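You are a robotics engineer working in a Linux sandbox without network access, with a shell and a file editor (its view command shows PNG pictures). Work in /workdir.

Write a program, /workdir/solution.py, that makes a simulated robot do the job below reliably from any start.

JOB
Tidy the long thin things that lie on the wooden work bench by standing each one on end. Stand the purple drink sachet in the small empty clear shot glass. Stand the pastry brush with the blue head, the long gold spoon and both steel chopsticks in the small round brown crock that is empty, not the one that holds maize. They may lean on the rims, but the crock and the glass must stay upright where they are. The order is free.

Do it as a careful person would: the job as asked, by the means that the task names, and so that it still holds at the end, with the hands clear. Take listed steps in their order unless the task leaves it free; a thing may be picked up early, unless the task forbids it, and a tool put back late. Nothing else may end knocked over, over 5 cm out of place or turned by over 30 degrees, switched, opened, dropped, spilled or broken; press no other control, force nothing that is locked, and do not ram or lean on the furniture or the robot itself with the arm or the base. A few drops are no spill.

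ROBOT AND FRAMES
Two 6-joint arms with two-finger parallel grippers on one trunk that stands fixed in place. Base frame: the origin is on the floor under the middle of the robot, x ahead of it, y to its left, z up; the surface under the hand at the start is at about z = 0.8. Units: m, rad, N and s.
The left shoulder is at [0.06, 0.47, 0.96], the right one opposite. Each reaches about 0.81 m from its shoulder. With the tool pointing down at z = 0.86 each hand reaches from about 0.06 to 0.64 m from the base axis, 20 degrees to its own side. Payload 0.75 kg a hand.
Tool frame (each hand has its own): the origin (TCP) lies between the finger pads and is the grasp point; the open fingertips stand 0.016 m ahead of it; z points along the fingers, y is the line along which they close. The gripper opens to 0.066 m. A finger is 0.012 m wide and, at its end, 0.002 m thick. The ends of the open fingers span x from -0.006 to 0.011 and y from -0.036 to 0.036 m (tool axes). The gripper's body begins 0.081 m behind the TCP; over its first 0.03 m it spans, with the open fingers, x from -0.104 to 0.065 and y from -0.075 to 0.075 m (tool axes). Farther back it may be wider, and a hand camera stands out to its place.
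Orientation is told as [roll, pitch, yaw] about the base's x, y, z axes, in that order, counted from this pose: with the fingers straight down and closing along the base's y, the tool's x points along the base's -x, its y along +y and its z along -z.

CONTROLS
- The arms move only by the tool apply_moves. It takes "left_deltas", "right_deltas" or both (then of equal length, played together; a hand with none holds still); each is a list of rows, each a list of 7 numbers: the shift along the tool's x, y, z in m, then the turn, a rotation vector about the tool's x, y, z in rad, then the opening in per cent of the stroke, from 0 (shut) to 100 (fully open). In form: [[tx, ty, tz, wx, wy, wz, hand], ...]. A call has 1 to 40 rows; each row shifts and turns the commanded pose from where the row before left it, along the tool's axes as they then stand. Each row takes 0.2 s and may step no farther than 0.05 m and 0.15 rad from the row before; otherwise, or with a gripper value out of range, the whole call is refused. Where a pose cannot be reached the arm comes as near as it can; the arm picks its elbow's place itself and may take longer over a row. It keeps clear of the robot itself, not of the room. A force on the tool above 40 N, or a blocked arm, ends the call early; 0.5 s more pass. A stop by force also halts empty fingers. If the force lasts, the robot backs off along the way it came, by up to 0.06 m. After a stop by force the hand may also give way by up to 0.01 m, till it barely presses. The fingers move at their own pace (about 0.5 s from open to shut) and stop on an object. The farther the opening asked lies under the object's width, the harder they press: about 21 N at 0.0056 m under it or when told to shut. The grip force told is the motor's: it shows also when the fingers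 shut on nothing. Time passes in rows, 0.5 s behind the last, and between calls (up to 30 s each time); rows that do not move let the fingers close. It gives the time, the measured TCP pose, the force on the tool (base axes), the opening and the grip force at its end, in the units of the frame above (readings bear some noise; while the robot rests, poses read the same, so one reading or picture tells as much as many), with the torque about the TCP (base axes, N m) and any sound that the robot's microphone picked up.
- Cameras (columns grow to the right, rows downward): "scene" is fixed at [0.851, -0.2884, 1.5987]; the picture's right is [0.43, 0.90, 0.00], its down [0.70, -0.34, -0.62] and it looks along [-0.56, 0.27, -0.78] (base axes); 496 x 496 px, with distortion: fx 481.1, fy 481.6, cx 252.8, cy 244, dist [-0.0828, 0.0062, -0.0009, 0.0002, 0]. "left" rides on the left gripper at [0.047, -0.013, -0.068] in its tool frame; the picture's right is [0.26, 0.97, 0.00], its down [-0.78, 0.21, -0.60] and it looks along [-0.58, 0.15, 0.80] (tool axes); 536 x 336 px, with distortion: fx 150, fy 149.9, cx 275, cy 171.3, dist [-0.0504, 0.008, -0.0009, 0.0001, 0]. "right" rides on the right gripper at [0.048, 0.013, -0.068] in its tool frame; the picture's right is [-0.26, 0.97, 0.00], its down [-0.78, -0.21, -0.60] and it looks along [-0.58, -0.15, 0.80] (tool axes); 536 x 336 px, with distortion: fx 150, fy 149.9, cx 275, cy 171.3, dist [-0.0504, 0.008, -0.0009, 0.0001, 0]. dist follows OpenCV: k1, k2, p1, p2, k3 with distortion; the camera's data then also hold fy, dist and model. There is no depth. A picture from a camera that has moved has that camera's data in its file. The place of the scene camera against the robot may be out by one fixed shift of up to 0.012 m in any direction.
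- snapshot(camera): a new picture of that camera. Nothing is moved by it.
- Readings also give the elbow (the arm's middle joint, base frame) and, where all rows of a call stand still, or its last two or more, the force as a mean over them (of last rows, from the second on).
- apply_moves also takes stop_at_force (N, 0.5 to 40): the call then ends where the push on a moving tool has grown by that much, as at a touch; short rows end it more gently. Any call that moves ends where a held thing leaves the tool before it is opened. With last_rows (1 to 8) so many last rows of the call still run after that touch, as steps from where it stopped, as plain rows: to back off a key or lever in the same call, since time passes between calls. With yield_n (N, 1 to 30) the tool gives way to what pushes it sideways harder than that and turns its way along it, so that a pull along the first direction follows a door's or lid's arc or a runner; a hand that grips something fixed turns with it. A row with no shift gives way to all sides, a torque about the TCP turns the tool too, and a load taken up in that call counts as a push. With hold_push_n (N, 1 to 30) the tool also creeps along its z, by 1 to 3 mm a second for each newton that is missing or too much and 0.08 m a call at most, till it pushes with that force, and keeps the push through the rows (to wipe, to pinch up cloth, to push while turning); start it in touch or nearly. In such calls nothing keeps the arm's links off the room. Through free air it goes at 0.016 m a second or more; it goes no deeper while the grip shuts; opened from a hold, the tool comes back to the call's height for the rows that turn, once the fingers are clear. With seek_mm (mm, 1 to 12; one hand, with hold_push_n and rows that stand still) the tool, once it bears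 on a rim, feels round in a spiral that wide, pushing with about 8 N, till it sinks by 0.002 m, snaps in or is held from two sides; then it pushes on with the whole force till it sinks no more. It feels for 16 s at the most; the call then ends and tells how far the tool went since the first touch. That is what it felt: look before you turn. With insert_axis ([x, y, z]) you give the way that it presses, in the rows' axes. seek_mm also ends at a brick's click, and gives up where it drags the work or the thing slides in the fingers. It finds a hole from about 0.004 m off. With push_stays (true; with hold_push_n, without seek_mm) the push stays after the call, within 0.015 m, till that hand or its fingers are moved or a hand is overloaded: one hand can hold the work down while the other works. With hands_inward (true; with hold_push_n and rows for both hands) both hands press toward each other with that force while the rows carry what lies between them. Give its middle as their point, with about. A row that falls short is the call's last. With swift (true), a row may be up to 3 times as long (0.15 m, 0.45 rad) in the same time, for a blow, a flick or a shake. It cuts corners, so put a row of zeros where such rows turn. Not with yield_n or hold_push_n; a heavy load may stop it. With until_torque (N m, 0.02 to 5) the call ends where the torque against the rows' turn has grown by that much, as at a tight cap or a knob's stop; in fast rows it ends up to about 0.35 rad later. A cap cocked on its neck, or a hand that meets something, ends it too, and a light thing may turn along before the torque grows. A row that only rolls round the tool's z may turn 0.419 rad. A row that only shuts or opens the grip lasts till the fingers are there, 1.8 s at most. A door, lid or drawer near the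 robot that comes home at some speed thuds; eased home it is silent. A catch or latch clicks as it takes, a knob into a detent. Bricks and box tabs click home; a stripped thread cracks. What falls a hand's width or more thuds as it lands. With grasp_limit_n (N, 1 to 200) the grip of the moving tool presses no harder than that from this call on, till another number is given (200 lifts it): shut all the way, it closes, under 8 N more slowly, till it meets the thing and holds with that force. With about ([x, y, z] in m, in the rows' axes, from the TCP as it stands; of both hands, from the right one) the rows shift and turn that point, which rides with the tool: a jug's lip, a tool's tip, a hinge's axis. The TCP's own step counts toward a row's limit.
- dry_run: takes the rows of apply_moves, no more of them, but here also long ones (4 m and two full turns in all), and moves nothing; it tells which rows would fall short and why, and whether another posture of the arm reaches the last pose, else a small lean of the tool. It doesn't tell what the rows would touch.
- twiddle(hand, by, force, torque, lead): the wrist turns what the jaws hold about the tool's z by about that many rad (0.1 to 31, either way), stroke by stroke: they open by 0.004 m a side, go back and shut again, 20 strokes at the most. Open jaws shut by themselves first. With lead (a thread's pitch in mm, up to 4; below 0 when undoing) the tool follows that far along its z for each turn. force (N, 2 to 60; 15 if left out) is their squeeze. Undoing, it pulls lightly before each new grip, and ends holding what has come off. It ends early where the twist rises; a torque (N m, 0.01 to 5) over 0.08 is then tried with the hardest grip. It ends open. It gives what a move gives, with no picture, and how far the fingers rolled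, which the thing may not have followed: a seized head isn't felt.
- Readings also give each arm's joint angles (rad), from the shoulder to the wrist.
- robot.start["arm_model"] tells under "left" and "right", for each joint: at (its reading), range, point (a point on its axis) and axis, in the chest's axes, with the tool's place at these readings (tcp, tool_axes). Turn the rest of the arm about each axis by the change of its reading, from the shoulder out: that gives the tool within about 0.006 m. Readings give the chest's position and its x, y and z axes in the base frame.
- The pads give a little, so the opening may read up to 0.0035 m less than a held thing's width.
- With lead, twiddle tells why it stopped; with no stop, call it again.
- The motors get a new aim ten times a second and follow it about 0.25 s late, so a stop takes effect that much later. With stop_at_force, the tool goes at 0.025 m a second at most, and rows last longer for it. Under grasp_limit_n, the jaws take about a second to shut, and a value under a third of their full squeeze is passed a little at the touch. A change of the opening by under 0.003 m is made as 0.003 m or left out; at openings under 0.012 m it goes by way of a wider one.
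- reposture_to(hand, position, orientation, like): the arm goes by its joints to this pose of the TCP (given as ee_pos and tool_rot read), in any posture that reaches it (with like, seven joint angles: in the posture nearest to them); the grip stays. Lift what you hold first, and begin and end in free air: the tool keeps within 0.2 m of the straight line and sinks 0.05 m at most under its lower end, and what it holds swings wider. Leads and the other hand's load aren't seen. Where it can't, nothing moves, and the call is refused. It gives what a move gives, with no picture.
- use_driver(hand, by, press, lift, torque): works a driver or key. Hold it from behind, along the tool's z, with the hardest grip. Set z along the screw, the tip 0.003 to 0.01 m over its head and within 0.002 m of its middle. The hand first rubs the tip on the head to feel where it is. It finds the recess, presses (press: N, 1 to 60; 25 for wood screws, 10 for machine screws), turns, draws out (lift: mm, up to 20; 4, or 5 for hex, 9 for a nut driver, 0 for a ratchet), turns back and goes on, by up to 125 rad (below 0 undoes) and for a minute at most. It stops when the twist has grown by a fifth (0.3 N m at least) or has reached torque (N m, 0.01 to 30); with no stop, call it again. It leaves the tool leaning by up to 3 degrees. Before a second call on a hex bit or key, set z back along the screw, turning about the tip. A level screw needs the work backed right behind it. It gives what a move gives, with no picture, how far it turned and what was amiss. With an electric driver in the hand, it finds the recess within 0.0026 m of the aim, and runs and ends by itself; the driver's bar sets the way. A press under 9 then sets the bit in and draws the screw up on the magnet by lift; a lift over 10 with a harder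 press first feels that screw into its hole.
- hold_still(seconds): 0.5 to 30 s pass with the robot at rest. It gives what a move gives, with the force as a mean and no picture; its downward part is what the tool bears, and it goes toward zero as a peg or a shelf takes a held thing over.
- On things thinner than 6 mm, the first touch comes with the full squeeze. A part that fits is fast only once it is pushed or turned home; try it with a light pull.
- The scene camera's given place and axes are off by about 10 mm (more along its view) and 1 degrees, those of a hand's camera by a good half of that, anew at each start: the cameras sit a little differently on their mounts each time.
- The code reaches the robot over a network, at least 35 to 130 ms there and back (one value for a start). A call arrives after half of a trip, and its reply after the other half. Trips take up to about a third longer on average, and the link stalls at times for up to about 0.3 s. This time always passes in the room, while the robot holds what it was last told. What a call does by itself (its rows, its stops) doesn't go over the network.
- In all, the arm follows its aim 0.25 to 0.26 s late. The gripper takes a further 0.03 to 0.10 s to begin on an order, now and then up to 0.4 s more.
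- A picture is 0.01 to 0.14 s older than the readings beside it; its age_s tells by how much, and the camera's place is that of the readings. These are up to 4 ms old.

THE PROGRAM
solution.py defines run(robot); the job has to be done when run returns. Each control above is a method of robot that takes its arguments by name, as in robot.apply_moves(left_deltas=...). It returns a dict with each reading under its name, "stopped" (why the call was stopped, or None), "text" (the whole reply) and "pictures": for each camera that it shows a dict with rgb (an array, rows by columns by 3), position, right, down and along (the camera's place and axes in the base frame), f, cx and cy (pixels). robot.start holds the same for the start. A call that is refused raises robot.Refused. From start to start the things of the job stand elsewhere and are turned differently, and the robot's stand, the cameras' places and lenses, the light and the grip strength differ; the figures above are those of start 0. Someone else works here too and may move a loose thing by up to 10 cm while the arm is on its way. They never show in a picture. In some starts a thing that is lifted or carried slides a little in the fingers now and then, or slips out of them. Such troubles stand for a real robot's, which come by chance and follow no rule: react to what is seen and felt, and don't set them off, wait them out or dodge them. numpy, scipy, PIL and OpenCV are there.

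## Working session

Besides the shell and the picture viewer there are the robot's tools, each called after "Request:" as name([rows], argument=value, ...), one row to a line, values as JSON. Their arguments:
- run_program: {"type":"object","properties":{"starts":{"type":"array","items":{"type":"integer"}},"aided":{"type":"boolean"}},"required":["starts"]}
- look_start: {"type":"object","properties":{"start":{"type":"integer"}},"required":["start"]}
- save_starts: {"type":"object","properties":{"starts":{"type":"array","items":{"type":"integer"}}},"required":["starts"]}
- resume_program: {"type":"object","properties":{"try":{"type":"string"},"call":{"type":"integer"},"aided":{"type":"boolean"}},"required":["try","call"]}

Start 0 reads:
time: 0.0
left_ee_pos: [0.2865, 0.0464, 1.0393]
left_tool_rot: [0.016, 0.007, 0.0]
left_ft_force: [-0.6, 1.5, -0.6]
left_ft_torque: [-0.08, -0.03, -0.04]
left_opening: 0.066
left_grip_force: 0.0
left_joint angles: [1.08, 0.457, 0.0, 0.993, 0.0, 1.709, 1.079]
left_elbow: [0.148, 0.3059, 1.203]
right_ee_pos: [0.3945, -0.255, 1.0411]
right_tool_rot: [-0.009, 0.011, 0.002]
right_ft_force: [-0.7, -0.5, -0.1]
right_ft_torque: [0.0, 0.03, 0.02]
right_opening: 0.066
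right_grip_force: 0.0
right_joint angles: [0.572, 0.14, 0.0, 1.457, -0.002, 1.559, 0.571]
right_elbow: [0.145, -0.4161, 1.2491]
chest position: [-0.0, -0.0001, 0.9599]
chest axes: [[1.0, 0.0, 0.0], [0.0, 1.0, 0.0], [0.0, 0.0, 1.0]]
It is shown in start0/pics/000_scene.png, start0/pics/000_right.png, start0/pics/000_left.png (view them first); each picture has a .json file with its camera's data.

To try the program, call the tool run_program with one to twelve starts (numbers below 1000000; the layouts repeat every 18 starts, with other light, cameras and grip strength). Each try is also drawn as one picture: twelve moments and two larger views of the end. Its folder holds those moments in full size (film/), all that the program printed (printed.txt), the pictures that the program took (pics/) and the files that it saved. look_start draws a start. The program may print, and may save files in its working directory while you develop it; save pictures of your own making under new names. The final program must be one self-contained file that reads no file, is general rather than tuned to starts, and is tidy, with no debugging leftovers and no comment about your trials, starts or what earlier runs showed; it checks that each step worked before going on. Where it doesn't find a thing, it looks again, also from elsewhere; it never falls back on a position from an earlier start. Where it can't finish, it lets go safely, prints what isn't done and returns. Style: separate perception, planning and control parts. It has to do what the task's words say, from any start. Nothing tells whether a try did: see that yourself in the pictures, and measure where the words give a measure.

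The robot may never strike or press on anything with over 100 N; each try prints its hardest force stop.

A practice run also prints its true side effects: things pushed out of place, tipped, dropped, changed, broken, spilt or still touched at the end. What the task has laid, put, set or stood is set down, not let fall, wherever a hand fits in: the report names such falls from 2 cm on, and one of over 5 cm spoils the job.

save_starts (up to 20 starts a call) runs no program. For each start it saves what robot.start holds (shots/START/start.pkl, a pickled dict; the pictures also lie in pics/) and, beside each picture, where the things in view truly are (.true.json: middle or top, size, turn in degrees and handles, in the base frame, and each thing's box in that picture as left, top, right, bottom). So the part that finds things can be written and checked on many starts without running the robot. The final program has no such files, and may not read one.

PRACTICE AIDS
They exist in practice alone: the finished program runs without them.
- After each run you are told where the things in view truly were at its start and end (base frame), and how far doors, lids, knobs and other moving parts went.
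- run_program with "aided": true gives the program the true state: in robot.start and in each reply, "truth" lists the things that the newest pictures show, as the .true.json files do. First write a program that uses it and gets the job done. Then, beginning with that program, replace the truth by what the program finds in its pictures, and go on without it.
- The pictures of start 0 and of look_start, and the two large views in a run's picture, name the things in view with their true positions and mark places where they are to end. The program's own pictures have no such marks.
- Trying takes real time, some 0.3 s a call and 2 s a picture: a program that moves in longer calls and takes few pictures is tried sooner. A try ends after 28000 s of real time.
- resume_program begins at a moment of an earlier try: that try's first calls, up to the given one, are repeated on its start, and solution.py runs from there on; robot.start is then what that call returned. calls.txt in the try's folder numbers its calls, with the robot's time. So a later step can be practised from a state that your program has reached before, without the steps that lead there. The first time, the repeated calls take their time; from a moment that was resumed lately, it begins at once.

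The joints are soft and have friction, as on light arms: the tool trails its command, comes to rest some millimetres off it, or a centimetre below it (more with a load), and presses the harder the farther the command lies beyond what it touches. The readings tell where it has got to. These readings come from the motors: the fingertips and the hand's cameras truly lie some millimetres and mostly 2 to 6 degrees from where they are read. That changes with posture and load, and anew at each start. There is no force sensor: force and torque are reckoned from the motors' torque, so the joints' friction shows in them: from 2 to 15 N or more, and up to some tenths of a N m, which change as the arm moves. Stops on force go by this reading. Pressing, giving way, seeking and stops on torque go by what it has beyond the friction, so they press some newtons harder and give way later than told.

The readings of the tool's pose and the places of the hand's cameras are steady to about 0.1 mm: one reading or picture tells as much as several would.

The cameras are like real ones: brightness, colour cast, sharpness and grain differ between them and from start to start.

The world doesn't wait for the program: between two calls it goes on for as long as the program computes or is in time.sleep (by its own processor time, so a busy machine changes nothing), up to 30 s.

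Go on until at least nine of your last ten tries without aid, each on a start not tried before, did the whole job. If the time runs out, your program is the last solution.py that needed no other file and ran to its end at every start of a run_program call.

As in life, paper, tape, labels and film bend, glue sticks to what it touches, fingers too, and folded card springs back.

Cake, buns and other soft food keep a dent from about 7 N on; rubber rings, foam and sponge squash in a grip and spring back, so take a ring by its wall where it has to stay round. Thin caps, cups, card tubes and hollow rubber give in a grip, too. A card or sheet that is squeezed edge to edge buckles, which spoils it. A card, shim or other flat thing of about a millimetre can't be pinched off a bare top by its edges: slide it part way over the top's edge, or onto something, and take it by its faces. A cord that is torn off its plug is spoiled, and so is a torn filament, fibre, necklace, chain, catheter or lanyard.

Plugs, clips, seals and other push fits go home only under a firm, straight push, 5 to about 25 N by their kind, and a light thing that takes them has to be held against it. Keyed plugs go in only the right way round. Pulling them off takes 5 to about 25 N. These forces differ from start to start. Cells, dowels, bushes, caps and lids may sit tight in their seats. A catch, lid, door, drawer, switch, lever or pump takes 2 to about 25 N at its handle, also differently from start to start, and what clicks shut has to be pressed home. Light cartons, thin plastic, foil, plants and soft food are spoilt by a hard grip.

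```bash
cd /workdir; ls -laR . | head -50; for f in start0/pics/*.json; do echo $f; cat $f; echo; done; nproc; free -g; python3 -V; pip list 2>/dev/null
```

```text
.:
total 16
drwxr-xr-x  4 agent agent 4096 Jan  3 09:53 .
drwxr-xr-x 22 root  root  4096 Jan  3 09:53 ..
drwxr-xr-x  2 agent agent 4096 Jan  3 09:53 pics
drwxr-xr-x  3 agent agent 4096 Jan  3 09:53 start0

./pics:
total 8
drwxr-xr-x 2 agent agent 4096 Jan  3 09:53 .
drwxr-xr-x 4 agent agent 4096 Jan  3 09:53 ..

./start0:
total 12
drwxr-xr-x 3 agent agent 4096 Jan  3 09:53 .
drwxr-xr-x 4 agent agent 4096 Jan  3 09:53 ..
drwxr-xr-x 2 agent agent 4096 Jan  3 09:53 pics

./start0/pics:
total 972
drwxr-xr-x 2 agent agent   4096 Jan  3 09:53 .
drwxr-xr-x 3 agent agent   4096 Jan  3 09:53 ..
-rw-r--r-- 1 agent agent    275 Jan  1  1970 000_left.json
-rw-r--r-- 1 agent agent 260855 Jan  1  1970 000_left.png
-rw-r--r-- 1 agent agent    279 Jan  1  1970 000_right.json
-rw-r--r-- 1 agent agent 279408 Jan  1  1970 000_right.png
-rw-r--r-- 1 agent agent    276 Jan  1  1970 000_scene.json
-rw-r--r-- 1 agent agent 427044 Jan  1  1970 000_scene.png
start0/pics/000_left.json
{"position": [0.2402, 0.0323, 1.1071], "right": [-0.2545, 0.967, 0.0152], "down": [0.7794, 0.1958, 0.5951], "along": [0.5724, 0.1633, -0.8035], "f": 150.0, "cx": 275.0, "cy": 171.3, "fy": 149.9, "dist": [-0.0504, 0.008, -0.0009, 0.0001, 0], "model": "radial", "age_s": 0.105}
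start0/pics/000_right.json
{"position": [0.3459, -0.2422, 1.1101], "right": [0.2558, 0.9667, -0.0117], "down": [0.7812, -0.1995, 0.5916], "along": [0.5696, -0.1605, -0.8061], "f": 150.0, "cx": 275.0, "cy": 171.3, "fy": 149.9, "dist": [-0.0504, 0.008, -0.0009, 0.0001, 0], "model": "radial", "age_s": 0.118}
start0/pics/000_scene.json
{"position": [0.851, -0.2884, 1.5987], "right": [0.4343, 0.9008, 0.0], "down": [0.7036, -0.3392, -0.6244], "along": [-0.5624, 0.2712, -0.7811], "f": 481.1, "cx": 252.8, "cy": 244.0, "fy": 481.6, "dist": [-0.0828, 0.0062, -0.0009, 0.0002, 0], "model": "radial", "age_s": 0.101}
2
               total        used        free      shared  buff/cache   available
Mem:               3           0           3           0           0           3
Swap:              0           0           0
Python 3.13.15
```

View /workdir/start0/pics/000_scene.png

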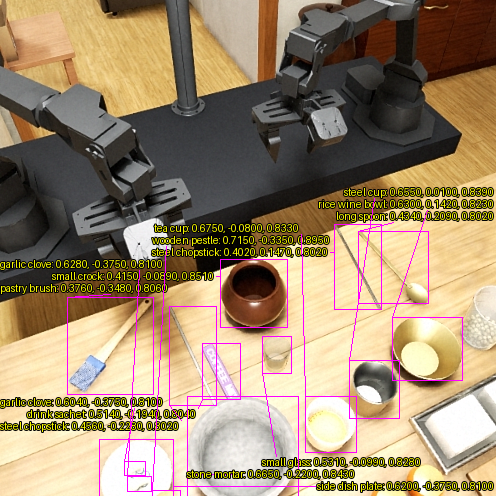

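View /workdir/start0/pics/000_right.png

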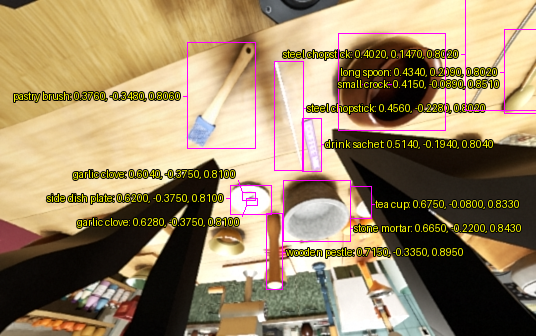

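View /workdir/start0/pics/000_left.png

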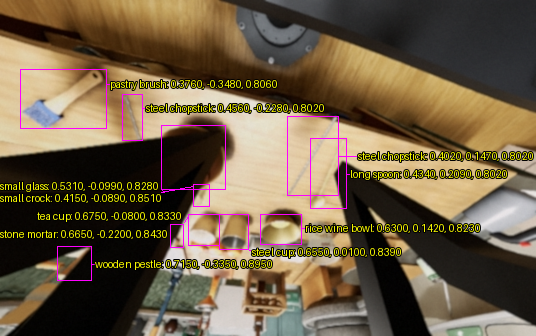

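Request:
save_starts(starts=[0,1,2,3,4,5,6,7,8,9,10,11,12,13,14,15,16,17])

```text
shots/0: start.pkl, pics/000_scene.true.json, pics/000_right.true.json, pics/000_left.true.json
shots/1: start.pkl, pics/000_scene.true.json, pics/000_right.true.json, pics/000_left.true.json
shots/2: start.pkl, pics/000_scene.true.json, pics/000_right.true.json, pics/000_left.true.json
shots/3: start.pkl, pics/000_scene.true.json, pics/000_right.true.json, pics/000_left.true.json
shots/4: start.pkl, pics/000_scene.true.json, pics/000_right.true.json, pics/000_left.true.json
shots/5: start.pkl, pics/000_scene.true.json, pics/000_right.true.json, pics/000_left.true.json
shots/6: start.pkl, pics/000_scene.true.json, pics/000_right.true.json, pics/000_left.true.json
shots/7: start.pkl, pics/000_scene.true.json, pics/000_right.true.json, pics/000_left.true.json
shots/8: start.pkl, pics/000_scene.true.json, pics/000_right.true.json, pics/000_left.true.json
shots/9: start.pkl, pics/000_scene.true.json, pics/000_right.true.json, pics/000_left.true.json
shots/10: start.pkl, pics/000_scene.true.json, pics/000_right.true.json, pics/000_left.true.json
shots/11: start.pkl, pics/000_scene.true.json, pics/000_right.true.json, pics/000_left.true.json
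shots/12: start.pkl, pics/000_scene.true.json, pics/000_right.true.json, pics/000_left.true.json
shots/13: start.pkl, pics/000_scene.true.json, pics/000_right.true.json, pics/000_left.true.json
shots/14: start.pkl, pics/000_scene.true.json, pics/000_right.true.json, pics/000_left.true.json
shots/15: start.pkl, pics/000_scene.true.json, pics/000_right.true.json, pics/000_left.true.json
shots/16: start.pkl, pics/000_scene.true.json, pics/000_right.true.json, pics/000_left.true.json
shots/17: start.pkl, pics/000_scene.true.json, pics/000_right.true.json, pics/000_left.true.json
```

```bash
cd /workdir; cat shots/0/pics/000_scene.true.json; echo; python3 -c "
import pickle
d=pickle.load(open('shots/0/start.pkl','rb'))
for k,v in d.items():
    if k=='pictures':
        for c,p in v.items():
            print(c,{a:(b if a!='rgb' else b.shape) for a,b in p.items()})
    else: print(k,':',v)
"
python3 -c "
from PIL import Image
for j in range(3):
    im=Image.new('RGB',(496*3,496*2))
    for i in range(6):
        im.paste(Image.open(f'shots/{j*6+i}/pics/000_scene.png'),((i%3)*496,(i//3)*496))
    im.save(f'pics/m{j}.png')
"
```

```text
{"time_s": 0.0, "things": [{"name": "drink sachet", "centre": [0.514, -0.194, 0.804], "size": [0.125, 0.022, 0.008], "yaw": 4.0, "tilt": 0, "foot_top_z": [0.8, 0.808], "box": [202, 343, 240, 399]}, {"name": "pastry brush", "centre": [0.376, -0.348, 0.806], "size": [0.206, 0.036, 0.011], "yaw": -54.0, "tilt": 0, "foot_top_z": [0.8, 0.811], "handles": [[0.354, -0.317, 0.805]], "box": [67, 297, 153, 394]}, {"name": "long spoon", "centre": [0.434, 0.209, 0.802], "size": [0.211, 0.04, 0.007], "yaw": 5.0, "tilt": 1, "foot_top_z": [0.797, 0.808], "box": [358, 231, 428, 303]}, {"name": "steel chopstick", "centre": [0.456, -0.228, 0.802], "size": [0.224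, 0.006, 0.003], "yaw": 3.0, "tilt": 0, "foot_top_z": [0.8, 0.803], "box": [169, 306, 216, 405]}, {"name": "steel chopstick", "centre": [0.402, 0.147, 0.802], "size": [0.224, 0.006, 0.003], "yaw": -8.0, "tilt": 0, "foot_top_z": [0.8, 0.803], "box": [334, 224, 381, 309]}, {"name": "small crock", "centre": [0.415, -0.089, 0.851], "size": [0.12, 0.12, 0.102], "yaw": -8.0, "tilt": 0, "foot_top_z": [0.8, 0.902], "box": [220, 259, 287, 327]}, {"name": "small glass", "centre": [0.531, -0.099, 0.828], "size": [0.046, 0.047, 0.056], "yaw": -3.0, "tilt": 0, "foot_top_z": [0.8, 0.856], "box": [262, 336, 291, 373]}, {"name": "garlic clove", "centre": [0.604, -0.375, 0.81], "size": [0.034, 0.018, 0.017], "yaw": 90.0, "tilt": 13, "foot_top_z": [0.798, 0.822], "box": [124, 461, 145, 475]}, {"name": "stone mortar", "centre": [0.665, -0.22, 0.843], "size": [0.156, 0.148, 0.086], "yaw": 90.0, "tilt": 0, "foot_top_z": [0.8, 0.886], "box": [187, 396, 298, 503]}, {"name": "side dish plate", "centre": [0.62, -0.375, 0.81], "size": [0.108, 0.108, 0.019], "yaw": 90.0, "tilt": 0, "foot_top_z": [0.8, 0.819], "box": [99, 439, 173, 503]}, {"name": "garlic clove", "centre": [0.628, -0.375, 0.81], "size": [0.034, 0.018, 0.017], "yaw": 90.0, "tilt": 13, "foot_top_z": [0.798, 0.822], "box": [127, 476, 151, 491]}, {"name": "wooden pestle", "centre": [0.715, -0.335, 0.895], "size": [0.042, 0.042, 0.19], "yaw": 90.0, "tilt": 0, "foot_top_z": [0.8, 0.99], "handles": [[0.715, -0.335, 0.935]], "box": [152, 490, 180, 503]}, {"name": "tea cup", "centre": [0.675, -0.08, 0.833], "size": [0.076, 0.076, 0.066], "yaw": 90.0, "tilt": 0, "foot_top_z": [0.8, 0.866], "box": [305, 396, 356, 452]}, {"name": "rice wine bowl", "centre": [0.63, 0.142, 0.823], "size": [0.116, 0.118, 0.046], "yaw": 90.0, "tilt": 0, "foot_top_z":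 [0.8, 0.846], "box": [392, 317, 462, 380]}, {"name": "steel cup", "centre": [0.655, 0.01, 0.839], "size": [0.072, 0.072, 0.078], "yaw": 90.0, "tilt": 0, "foot_top_z": [0.8, 0.878], "box": [349, 360, 399, 418]}]}
stopped : None
text : time: 0.0
left_ee_pos: [0.2865, 0.0464, 1.0393]
left_tool_rot: [0.016, 0.007, 0.0]
left_ft_force: [-0.6, 1.5, -0.6]
left_ft_torque: [-0.08, -0.03, -0.04]
left_opening: 0.066
left_grip_force: 0.0
left_joint angles: [1.08, 0.457, 0.0, 0.993, 0.0, 1.709, 1.079]
left_elbow: [0.148, 0.3059, 1.203]
right_ee_pos: [0.3945, -0.255, 1.0411]
right_tool_rot: [-0.009, 0.011, 0.002]
right_ft_force: [-0.7, -0.5, -0.1]
right_ft_torque: [0.0, 0.03, 0.02]
right_opening: 0.066
right_grip_force: 0.0
right_joint angles: [0.572, 0.14, 0.0, 1.457, -0.002, 1.559, 0.571]
right_elbow: [0.145, -0.4161, 1.2491]
chest position: [-0.0, -0.0001, 0.9599]
chest axes: [[1.0, 0.0, 0.0], [0.0, 1.0, 0.0], [0.0, 0.0, 1.0]]
time : 0.0
left_ee_pos : [0.2865, 0.0464, 1.0393]
left_tool_rot : [0.016, 0.007, 0.0]
left_ft_force : [-0.6, 1.5, -0.6]
left_ft_torque : [-0.08, -0.03, -0.04]
left_opening : 0.066
left_grip_force : 0.0
left_joint angles : [1.08, 0.457, 0.0, 0.993, 0.0, 1.709, 1.079]
left_elbow : [0.148, 0.3059, 1.203]
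right_ee_pos : [0.3945, -0.255, 1.0411]
right_tool_rot : [-0.009, 0.011, 0.002]
right_ft_force : [-0.7, -0.5, -0.1]
right_ft_torque : [0.0, 0.03, 0.02]
right_opening : 0.066
right_grip_force : 0.0
right_joint angles : [0.572, 0.14, 0.0, 1.457, -0.002, 1.559, 0.571]
right_elbow : [0.145, -0.4161, 1.2491]
chest position : [-0.0, -0.0001, 0.9599]
chest axes : [[1.0, 0.0, 0.0], [0.0, 1.0, 0.0], [0.0, 0.0, 1.0]]
scene {'position': array([ 0.851 , -0.2884,  1.5987]), 'right': array([0.4343, 0.9008, 0.    ]), 'down': array([ 0.7036, -0.3392, -0.6244]), 'along': array([-0.5624,  0.2712, -0.7811]), 'f': 481.1, 'cx': 252.8, 'cy': 244.0, 'fy': 481.6, 'dist': array([-0.0828,  0.0062, -0.0009,  0.0002,  0.    ]), 'model': 'radial', 'age_s': 0.101, 'rgb': (496, 496, 3)}
right {'position': array([ 0.3459, -0.2422,  1.1101]), 'right': array([ 0.2558,  0.9667, -0.0117]), 'down': array([ 0.7812, -0.1995,  0.5916]), 'along': array([ 0.5696, -0.1605, -0.8061]), 'f': 150.0, 'cx': 275.0, 'cy': 171.3, 'fy': 149.9, 'dist': array([-0.0504,  0.008 , -0.0009,  0.0001,  0.    ]), 'model': 'radial', 'age_s': 0.118, 'rgb': (336, 536, 3)}
left {'position': array([0.2402, 0.0323, 1.1071]), 'right': array([-0.2545,  0.967 ,  0.0152]), 'down': array([0.7794, 0.1958, 0.5951]), 'along': array([ 0.5724,  0.1633, -0.8035]), 'f': 150.0, 'cx': 275.0, 'cy': 171.3, 'fy': 149.9, 'dist': array([-0.0504,  0.008 , -0.0009,  0.0001,  0.    ]), 'model': 'radial', 'age_s': 0.105, 'rgb': (336, 536, 3)}
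arm_model : {'left': {'at': [1.08018, 0.45745, 0.0, 0.99292, 0.0, 1.70815, 1.07931], 'range': [[-3.05433, 3.05433], [-1.81514, 1.22173], [0.0, 0.0], [0.03491, 3.10669], [-3.05433, 3.05433], [-1.8326, 2.19911], [-3.05433, 3.05433]], 'point': [[0.06, 0.47, -0.0481], [0.06, 0.47, 0.0], [0.06, 0.47, 0.0], [0.1476, 0.306, 0.2429], [0.2412, 0.1309, 0.2669], [0.2879, 0.0433, 0.2789], [0.2871, 0.0449, 0.1742]], 'axis': [[0.0, 0.0, -1.0], [0.882, 0.4712, 0.0], [0.0, 0.0, 0.0], [0.882, 0.4712, 0.0], [-0.4678, 0.8757, -0.1201], [0.882, 0.4712, 0.0], [0.008, -0.015, 0.9999]], 'slides': [False, False, False, False, False, False, False], 'tcp': [0.2864, 0.0463, 0.0792], 'tool_axes': [[-1.0, 0.0, 0.0072], [0.0001, 0.9999, 0.015], [-0.0072, 0.015, -0.9999]]}, 'right': {'at': [0.57212, 0.13928, 0.0, 1.45805, -0.0014, 1.55858, 0.56985], 'range': [[-3.05433, 3.05433], [-1.81514, 1.22173], [0.0, 0.0], [0.03491, 3.10669], [-3.05433, 3.05433], [-1.8326, 2.19911], [-3.05433, 3.05433]], 'point': [[0.06, -0.47, -0.048], [0.06, -0.47, 0.0], [0.06, -0.47, 0.0], [0.1446, -0.4155, 0.2888], [0.3127, -0.3073, 0.2835], [0.3968, -0.2532, 0.2809], [0.3956, -0.2541, 0.1761]], 'axis': [[0.0, 0.0, 1.0], [-0.5414, 0.8408, 0.0], [0.0, 0.0, 0.0], [-0.5414, 0.8408, 0.0], [0.8405, 0.5412, -0.0265], [-0.5414, 0.8408, -0.0014], [-0.0113, -0.009, -0.9999]], 'slides': [False, False, False, False, False, False, False], 'tcp': [0.3946, -0.255, 0.0811], 'tool_axes': [[-0.9999, -0.0014, 0.0105], [-0.0015, 1.0, -0.009], [-0.0105, -0.009, -0.9999]]}}
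```

View /workdir/pics/m0.png

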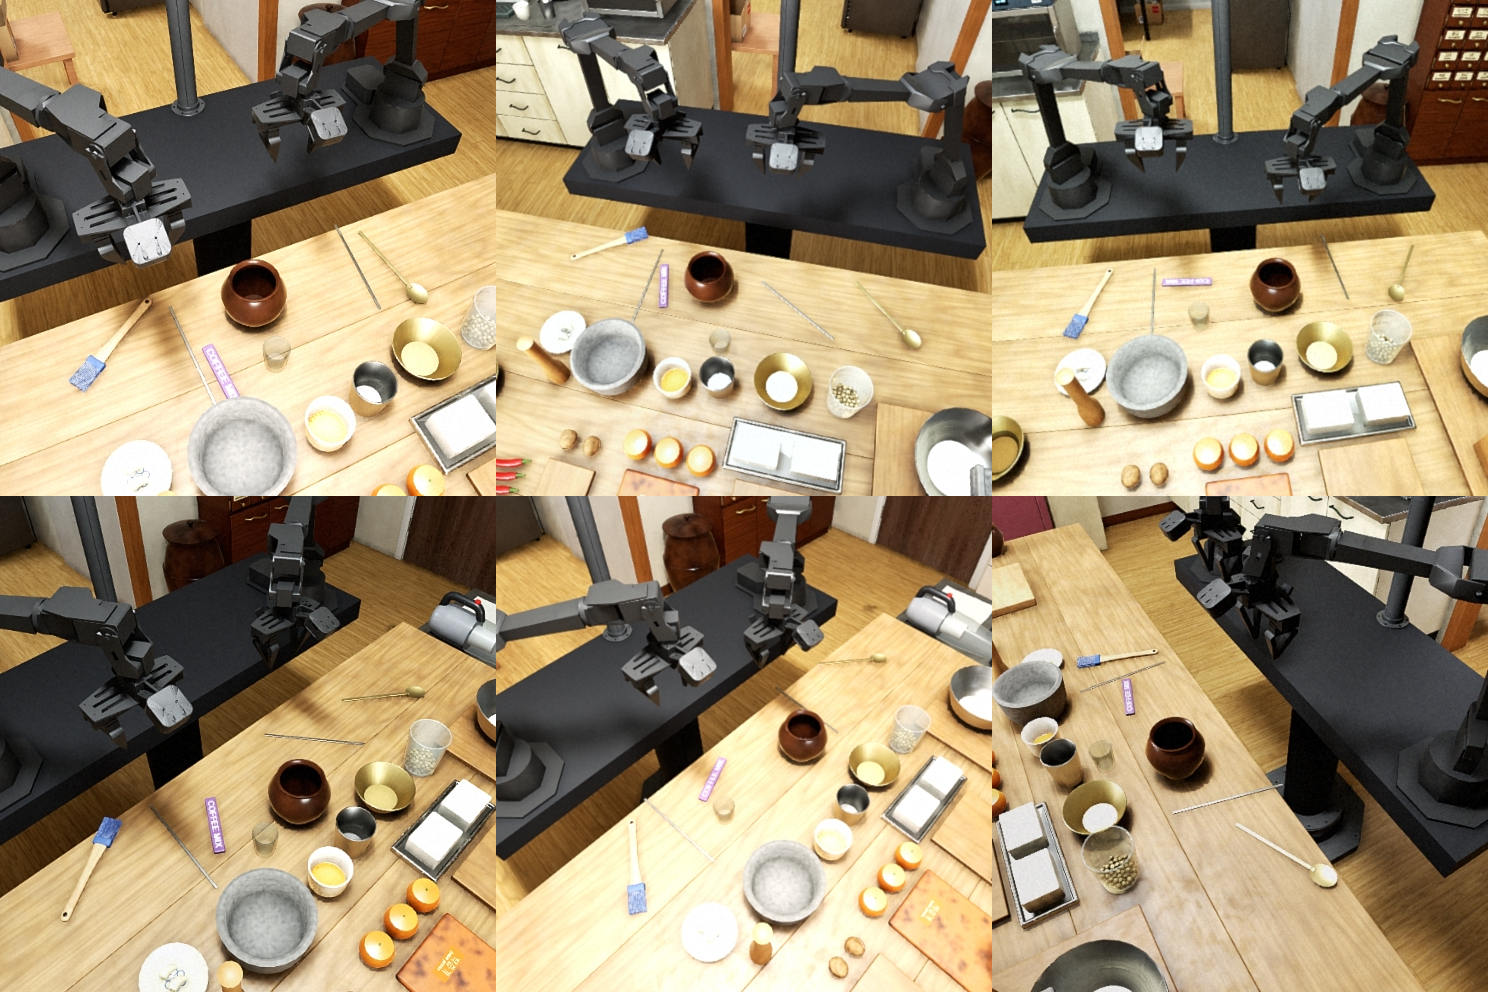

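View /workdir/pics/m1.png

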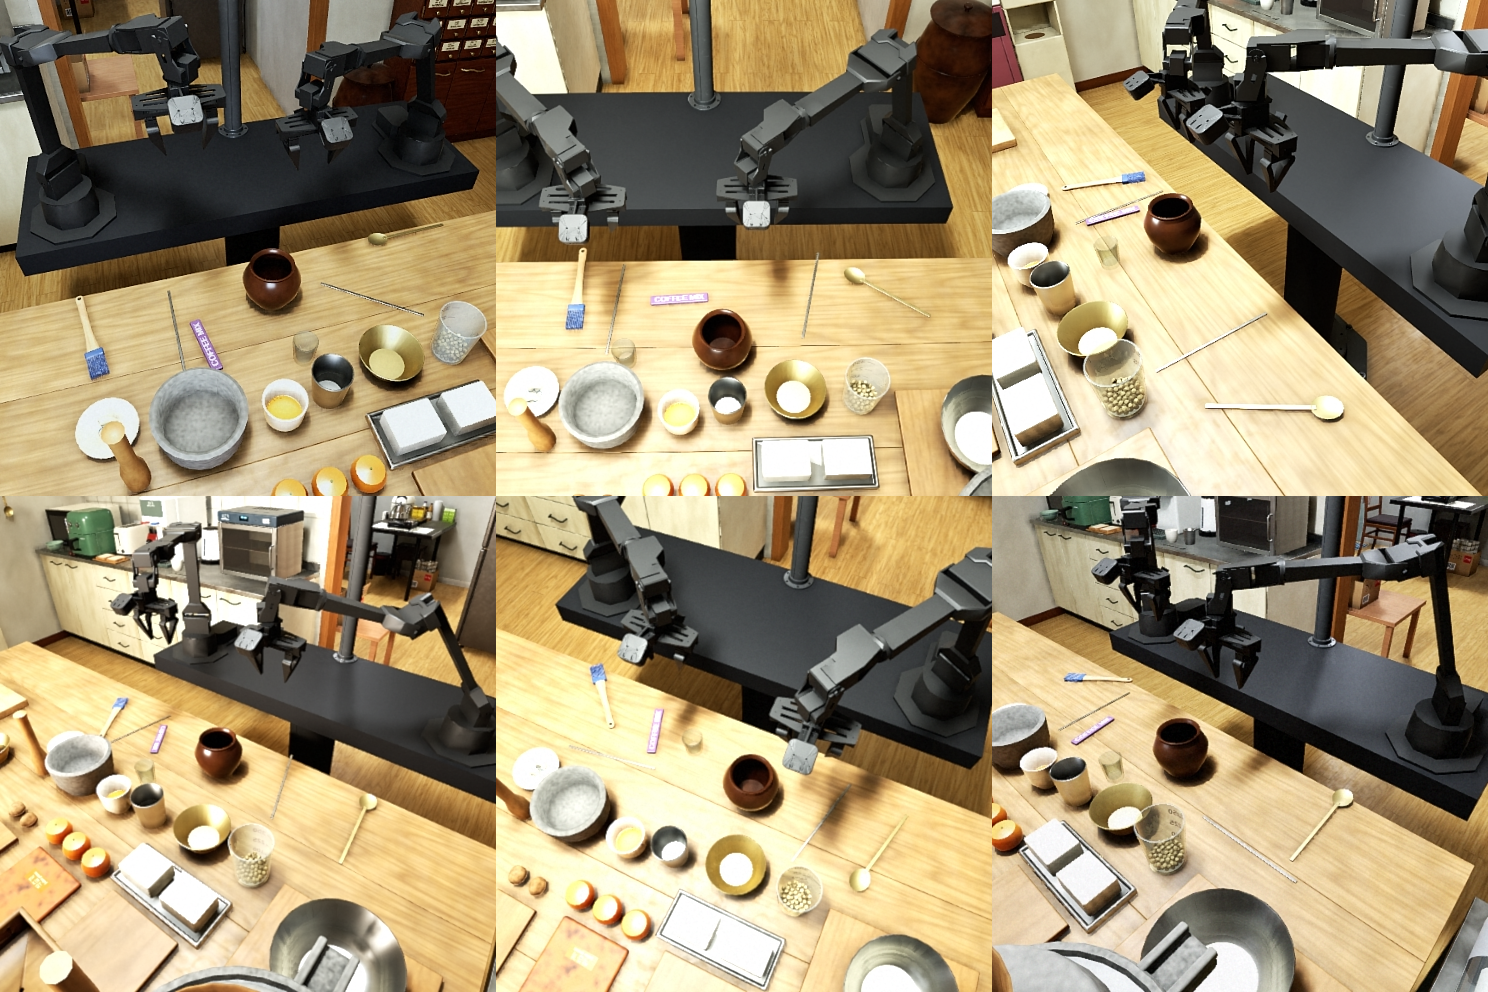

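View /workdir/pics/m2.png

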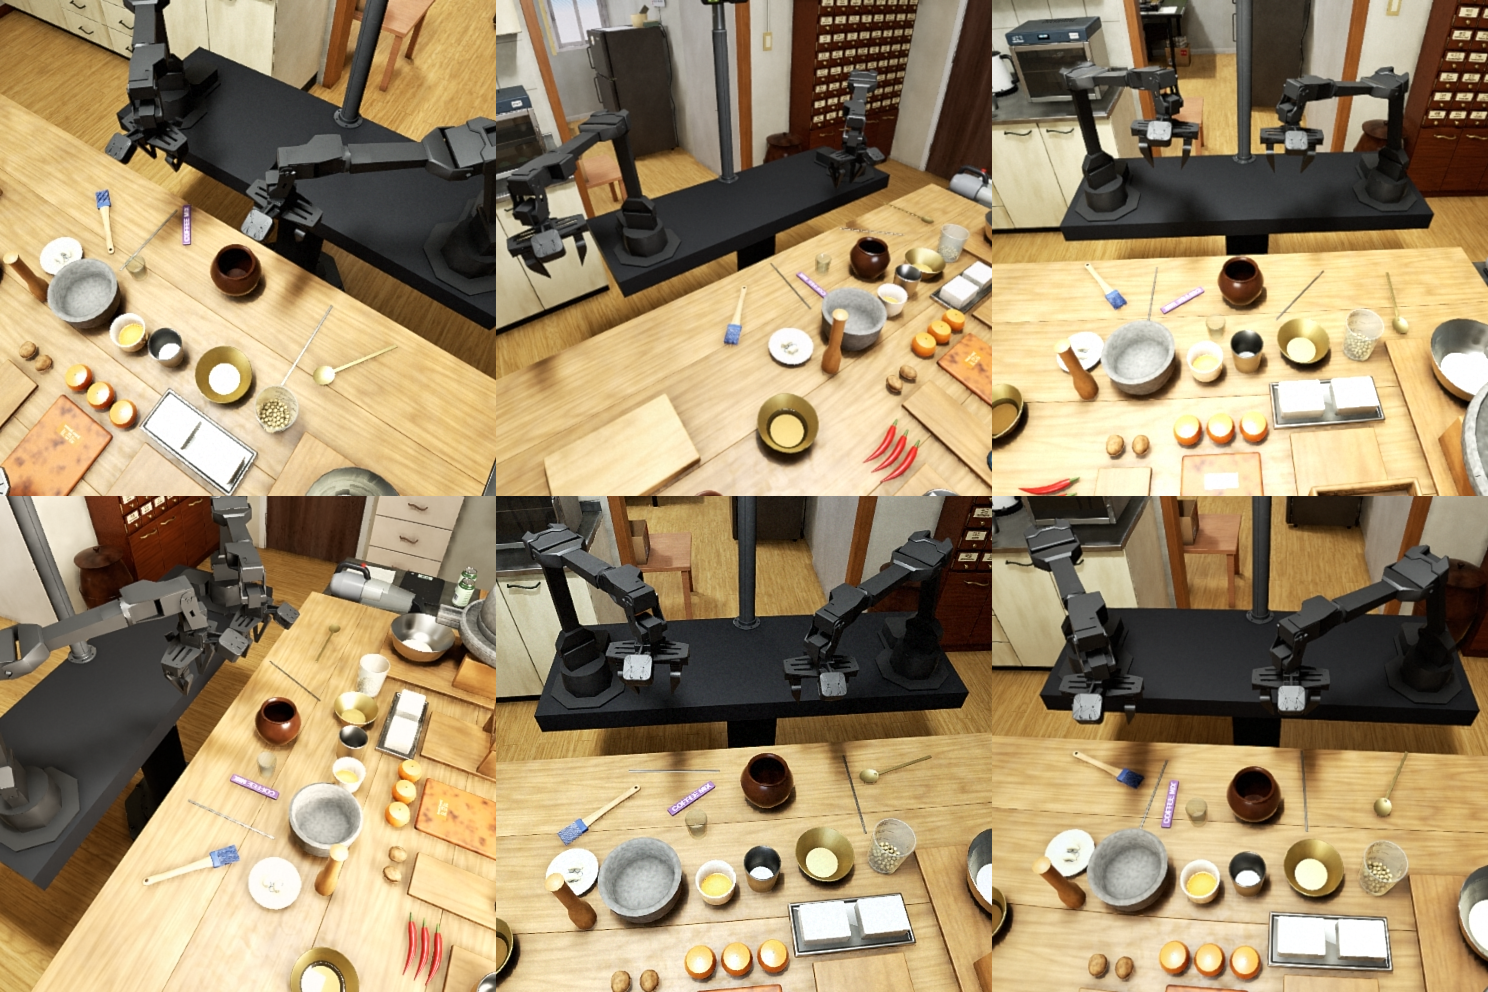

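```bash
cd /workdir; python3 -c "
import json,pickle
names=set()
for s in range(18):
    th={}
    for c in ['scene','left','right']:
        for t in json.load(open(f'shots/{s}/pics/000_{c}.true.json'))['things']:
            th[(t['name'],tuple(t['centre']))]=t
    d=pickle.load(open(f'shots/{s}/start.pkl','rb'))
    print('start',s,'L',d['left_ee_pos'],'R',d['right_ee_pos'],d['left_tool_rot'],d['right_tool_rot'],'chest',d['chest position'], 'cam',d['pictures']['scene']['position'],d['pictures']['scene']['f'],d['pictures']['left']['f'],d['pictures']['left']['rgb'].shape)
    for k,t in th.items():
        names.add(k[0])
        if k[0] in ['drink sachet','pastry brush','long spoon','steel chopstick','small crock','small glass','stone mortar']:
            print('   ',k[0],t['centre'],t['size'],t['yaw'],t['foot_top_z'],t.get('handles',''))
print(names)
"
```

```text
start 0 L [0.2865, 0.0464, 1.0393] R [0.3945, -0.255, 1.0411] [0.016, 0.007, 0.0] [-0.009, 0.011, 0.002] chest [-0.0, -0.0001, 0.9599] cam [ 0.851  -0.2884  1.5987] 481.1 150.0 (336, 536, 3)
    drink sachet [0.514, -0.194, 0.804] [0.125, 0.022, 0.008] 4.0 [0.8, 0.808] 
    pastry brush [0.376, -0.348, 0.806] [0.206, 0.036, 0.011] -54.0 [0.8, 0.811] [[0.354, -0.317, 0.805]]
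    long spoon [0.434, 0.209, 0.802] [0.211, 0.04, 0.007] 5.0 [0.797, 0.808] 
    steel chopstick [0.456, -0.228, 0.802] [0.224, 0.006, 0.003] 3.0 [0.8, 0.803] 
    steel chopstick [0.402, 0.147, 0.802] [0.224, 0.006, 0.003] -8.0 [0.8, 0.803] 
    small crock [0.415, -0.089, 0.851] [0.12, 0.12, 0.102] -8.0 [0.8, 0.902] 
    small glass [0.531, -0.099, 0.828] [0.046, 0.047, 0.056] -3.0 [0.8, 0.856] 
    stone mortar [0.665, -0.22, 0.843] [0.156, 0.148, 0.086] 90.0 [0.8, 0.886] Traceback (most recent call last):
  File "<string>", line 8, in <module>
    th[(t['name'],tuple(t['centre']))]=t
                        ~^^^^^^^^^^
KeyError: 'centre'
```

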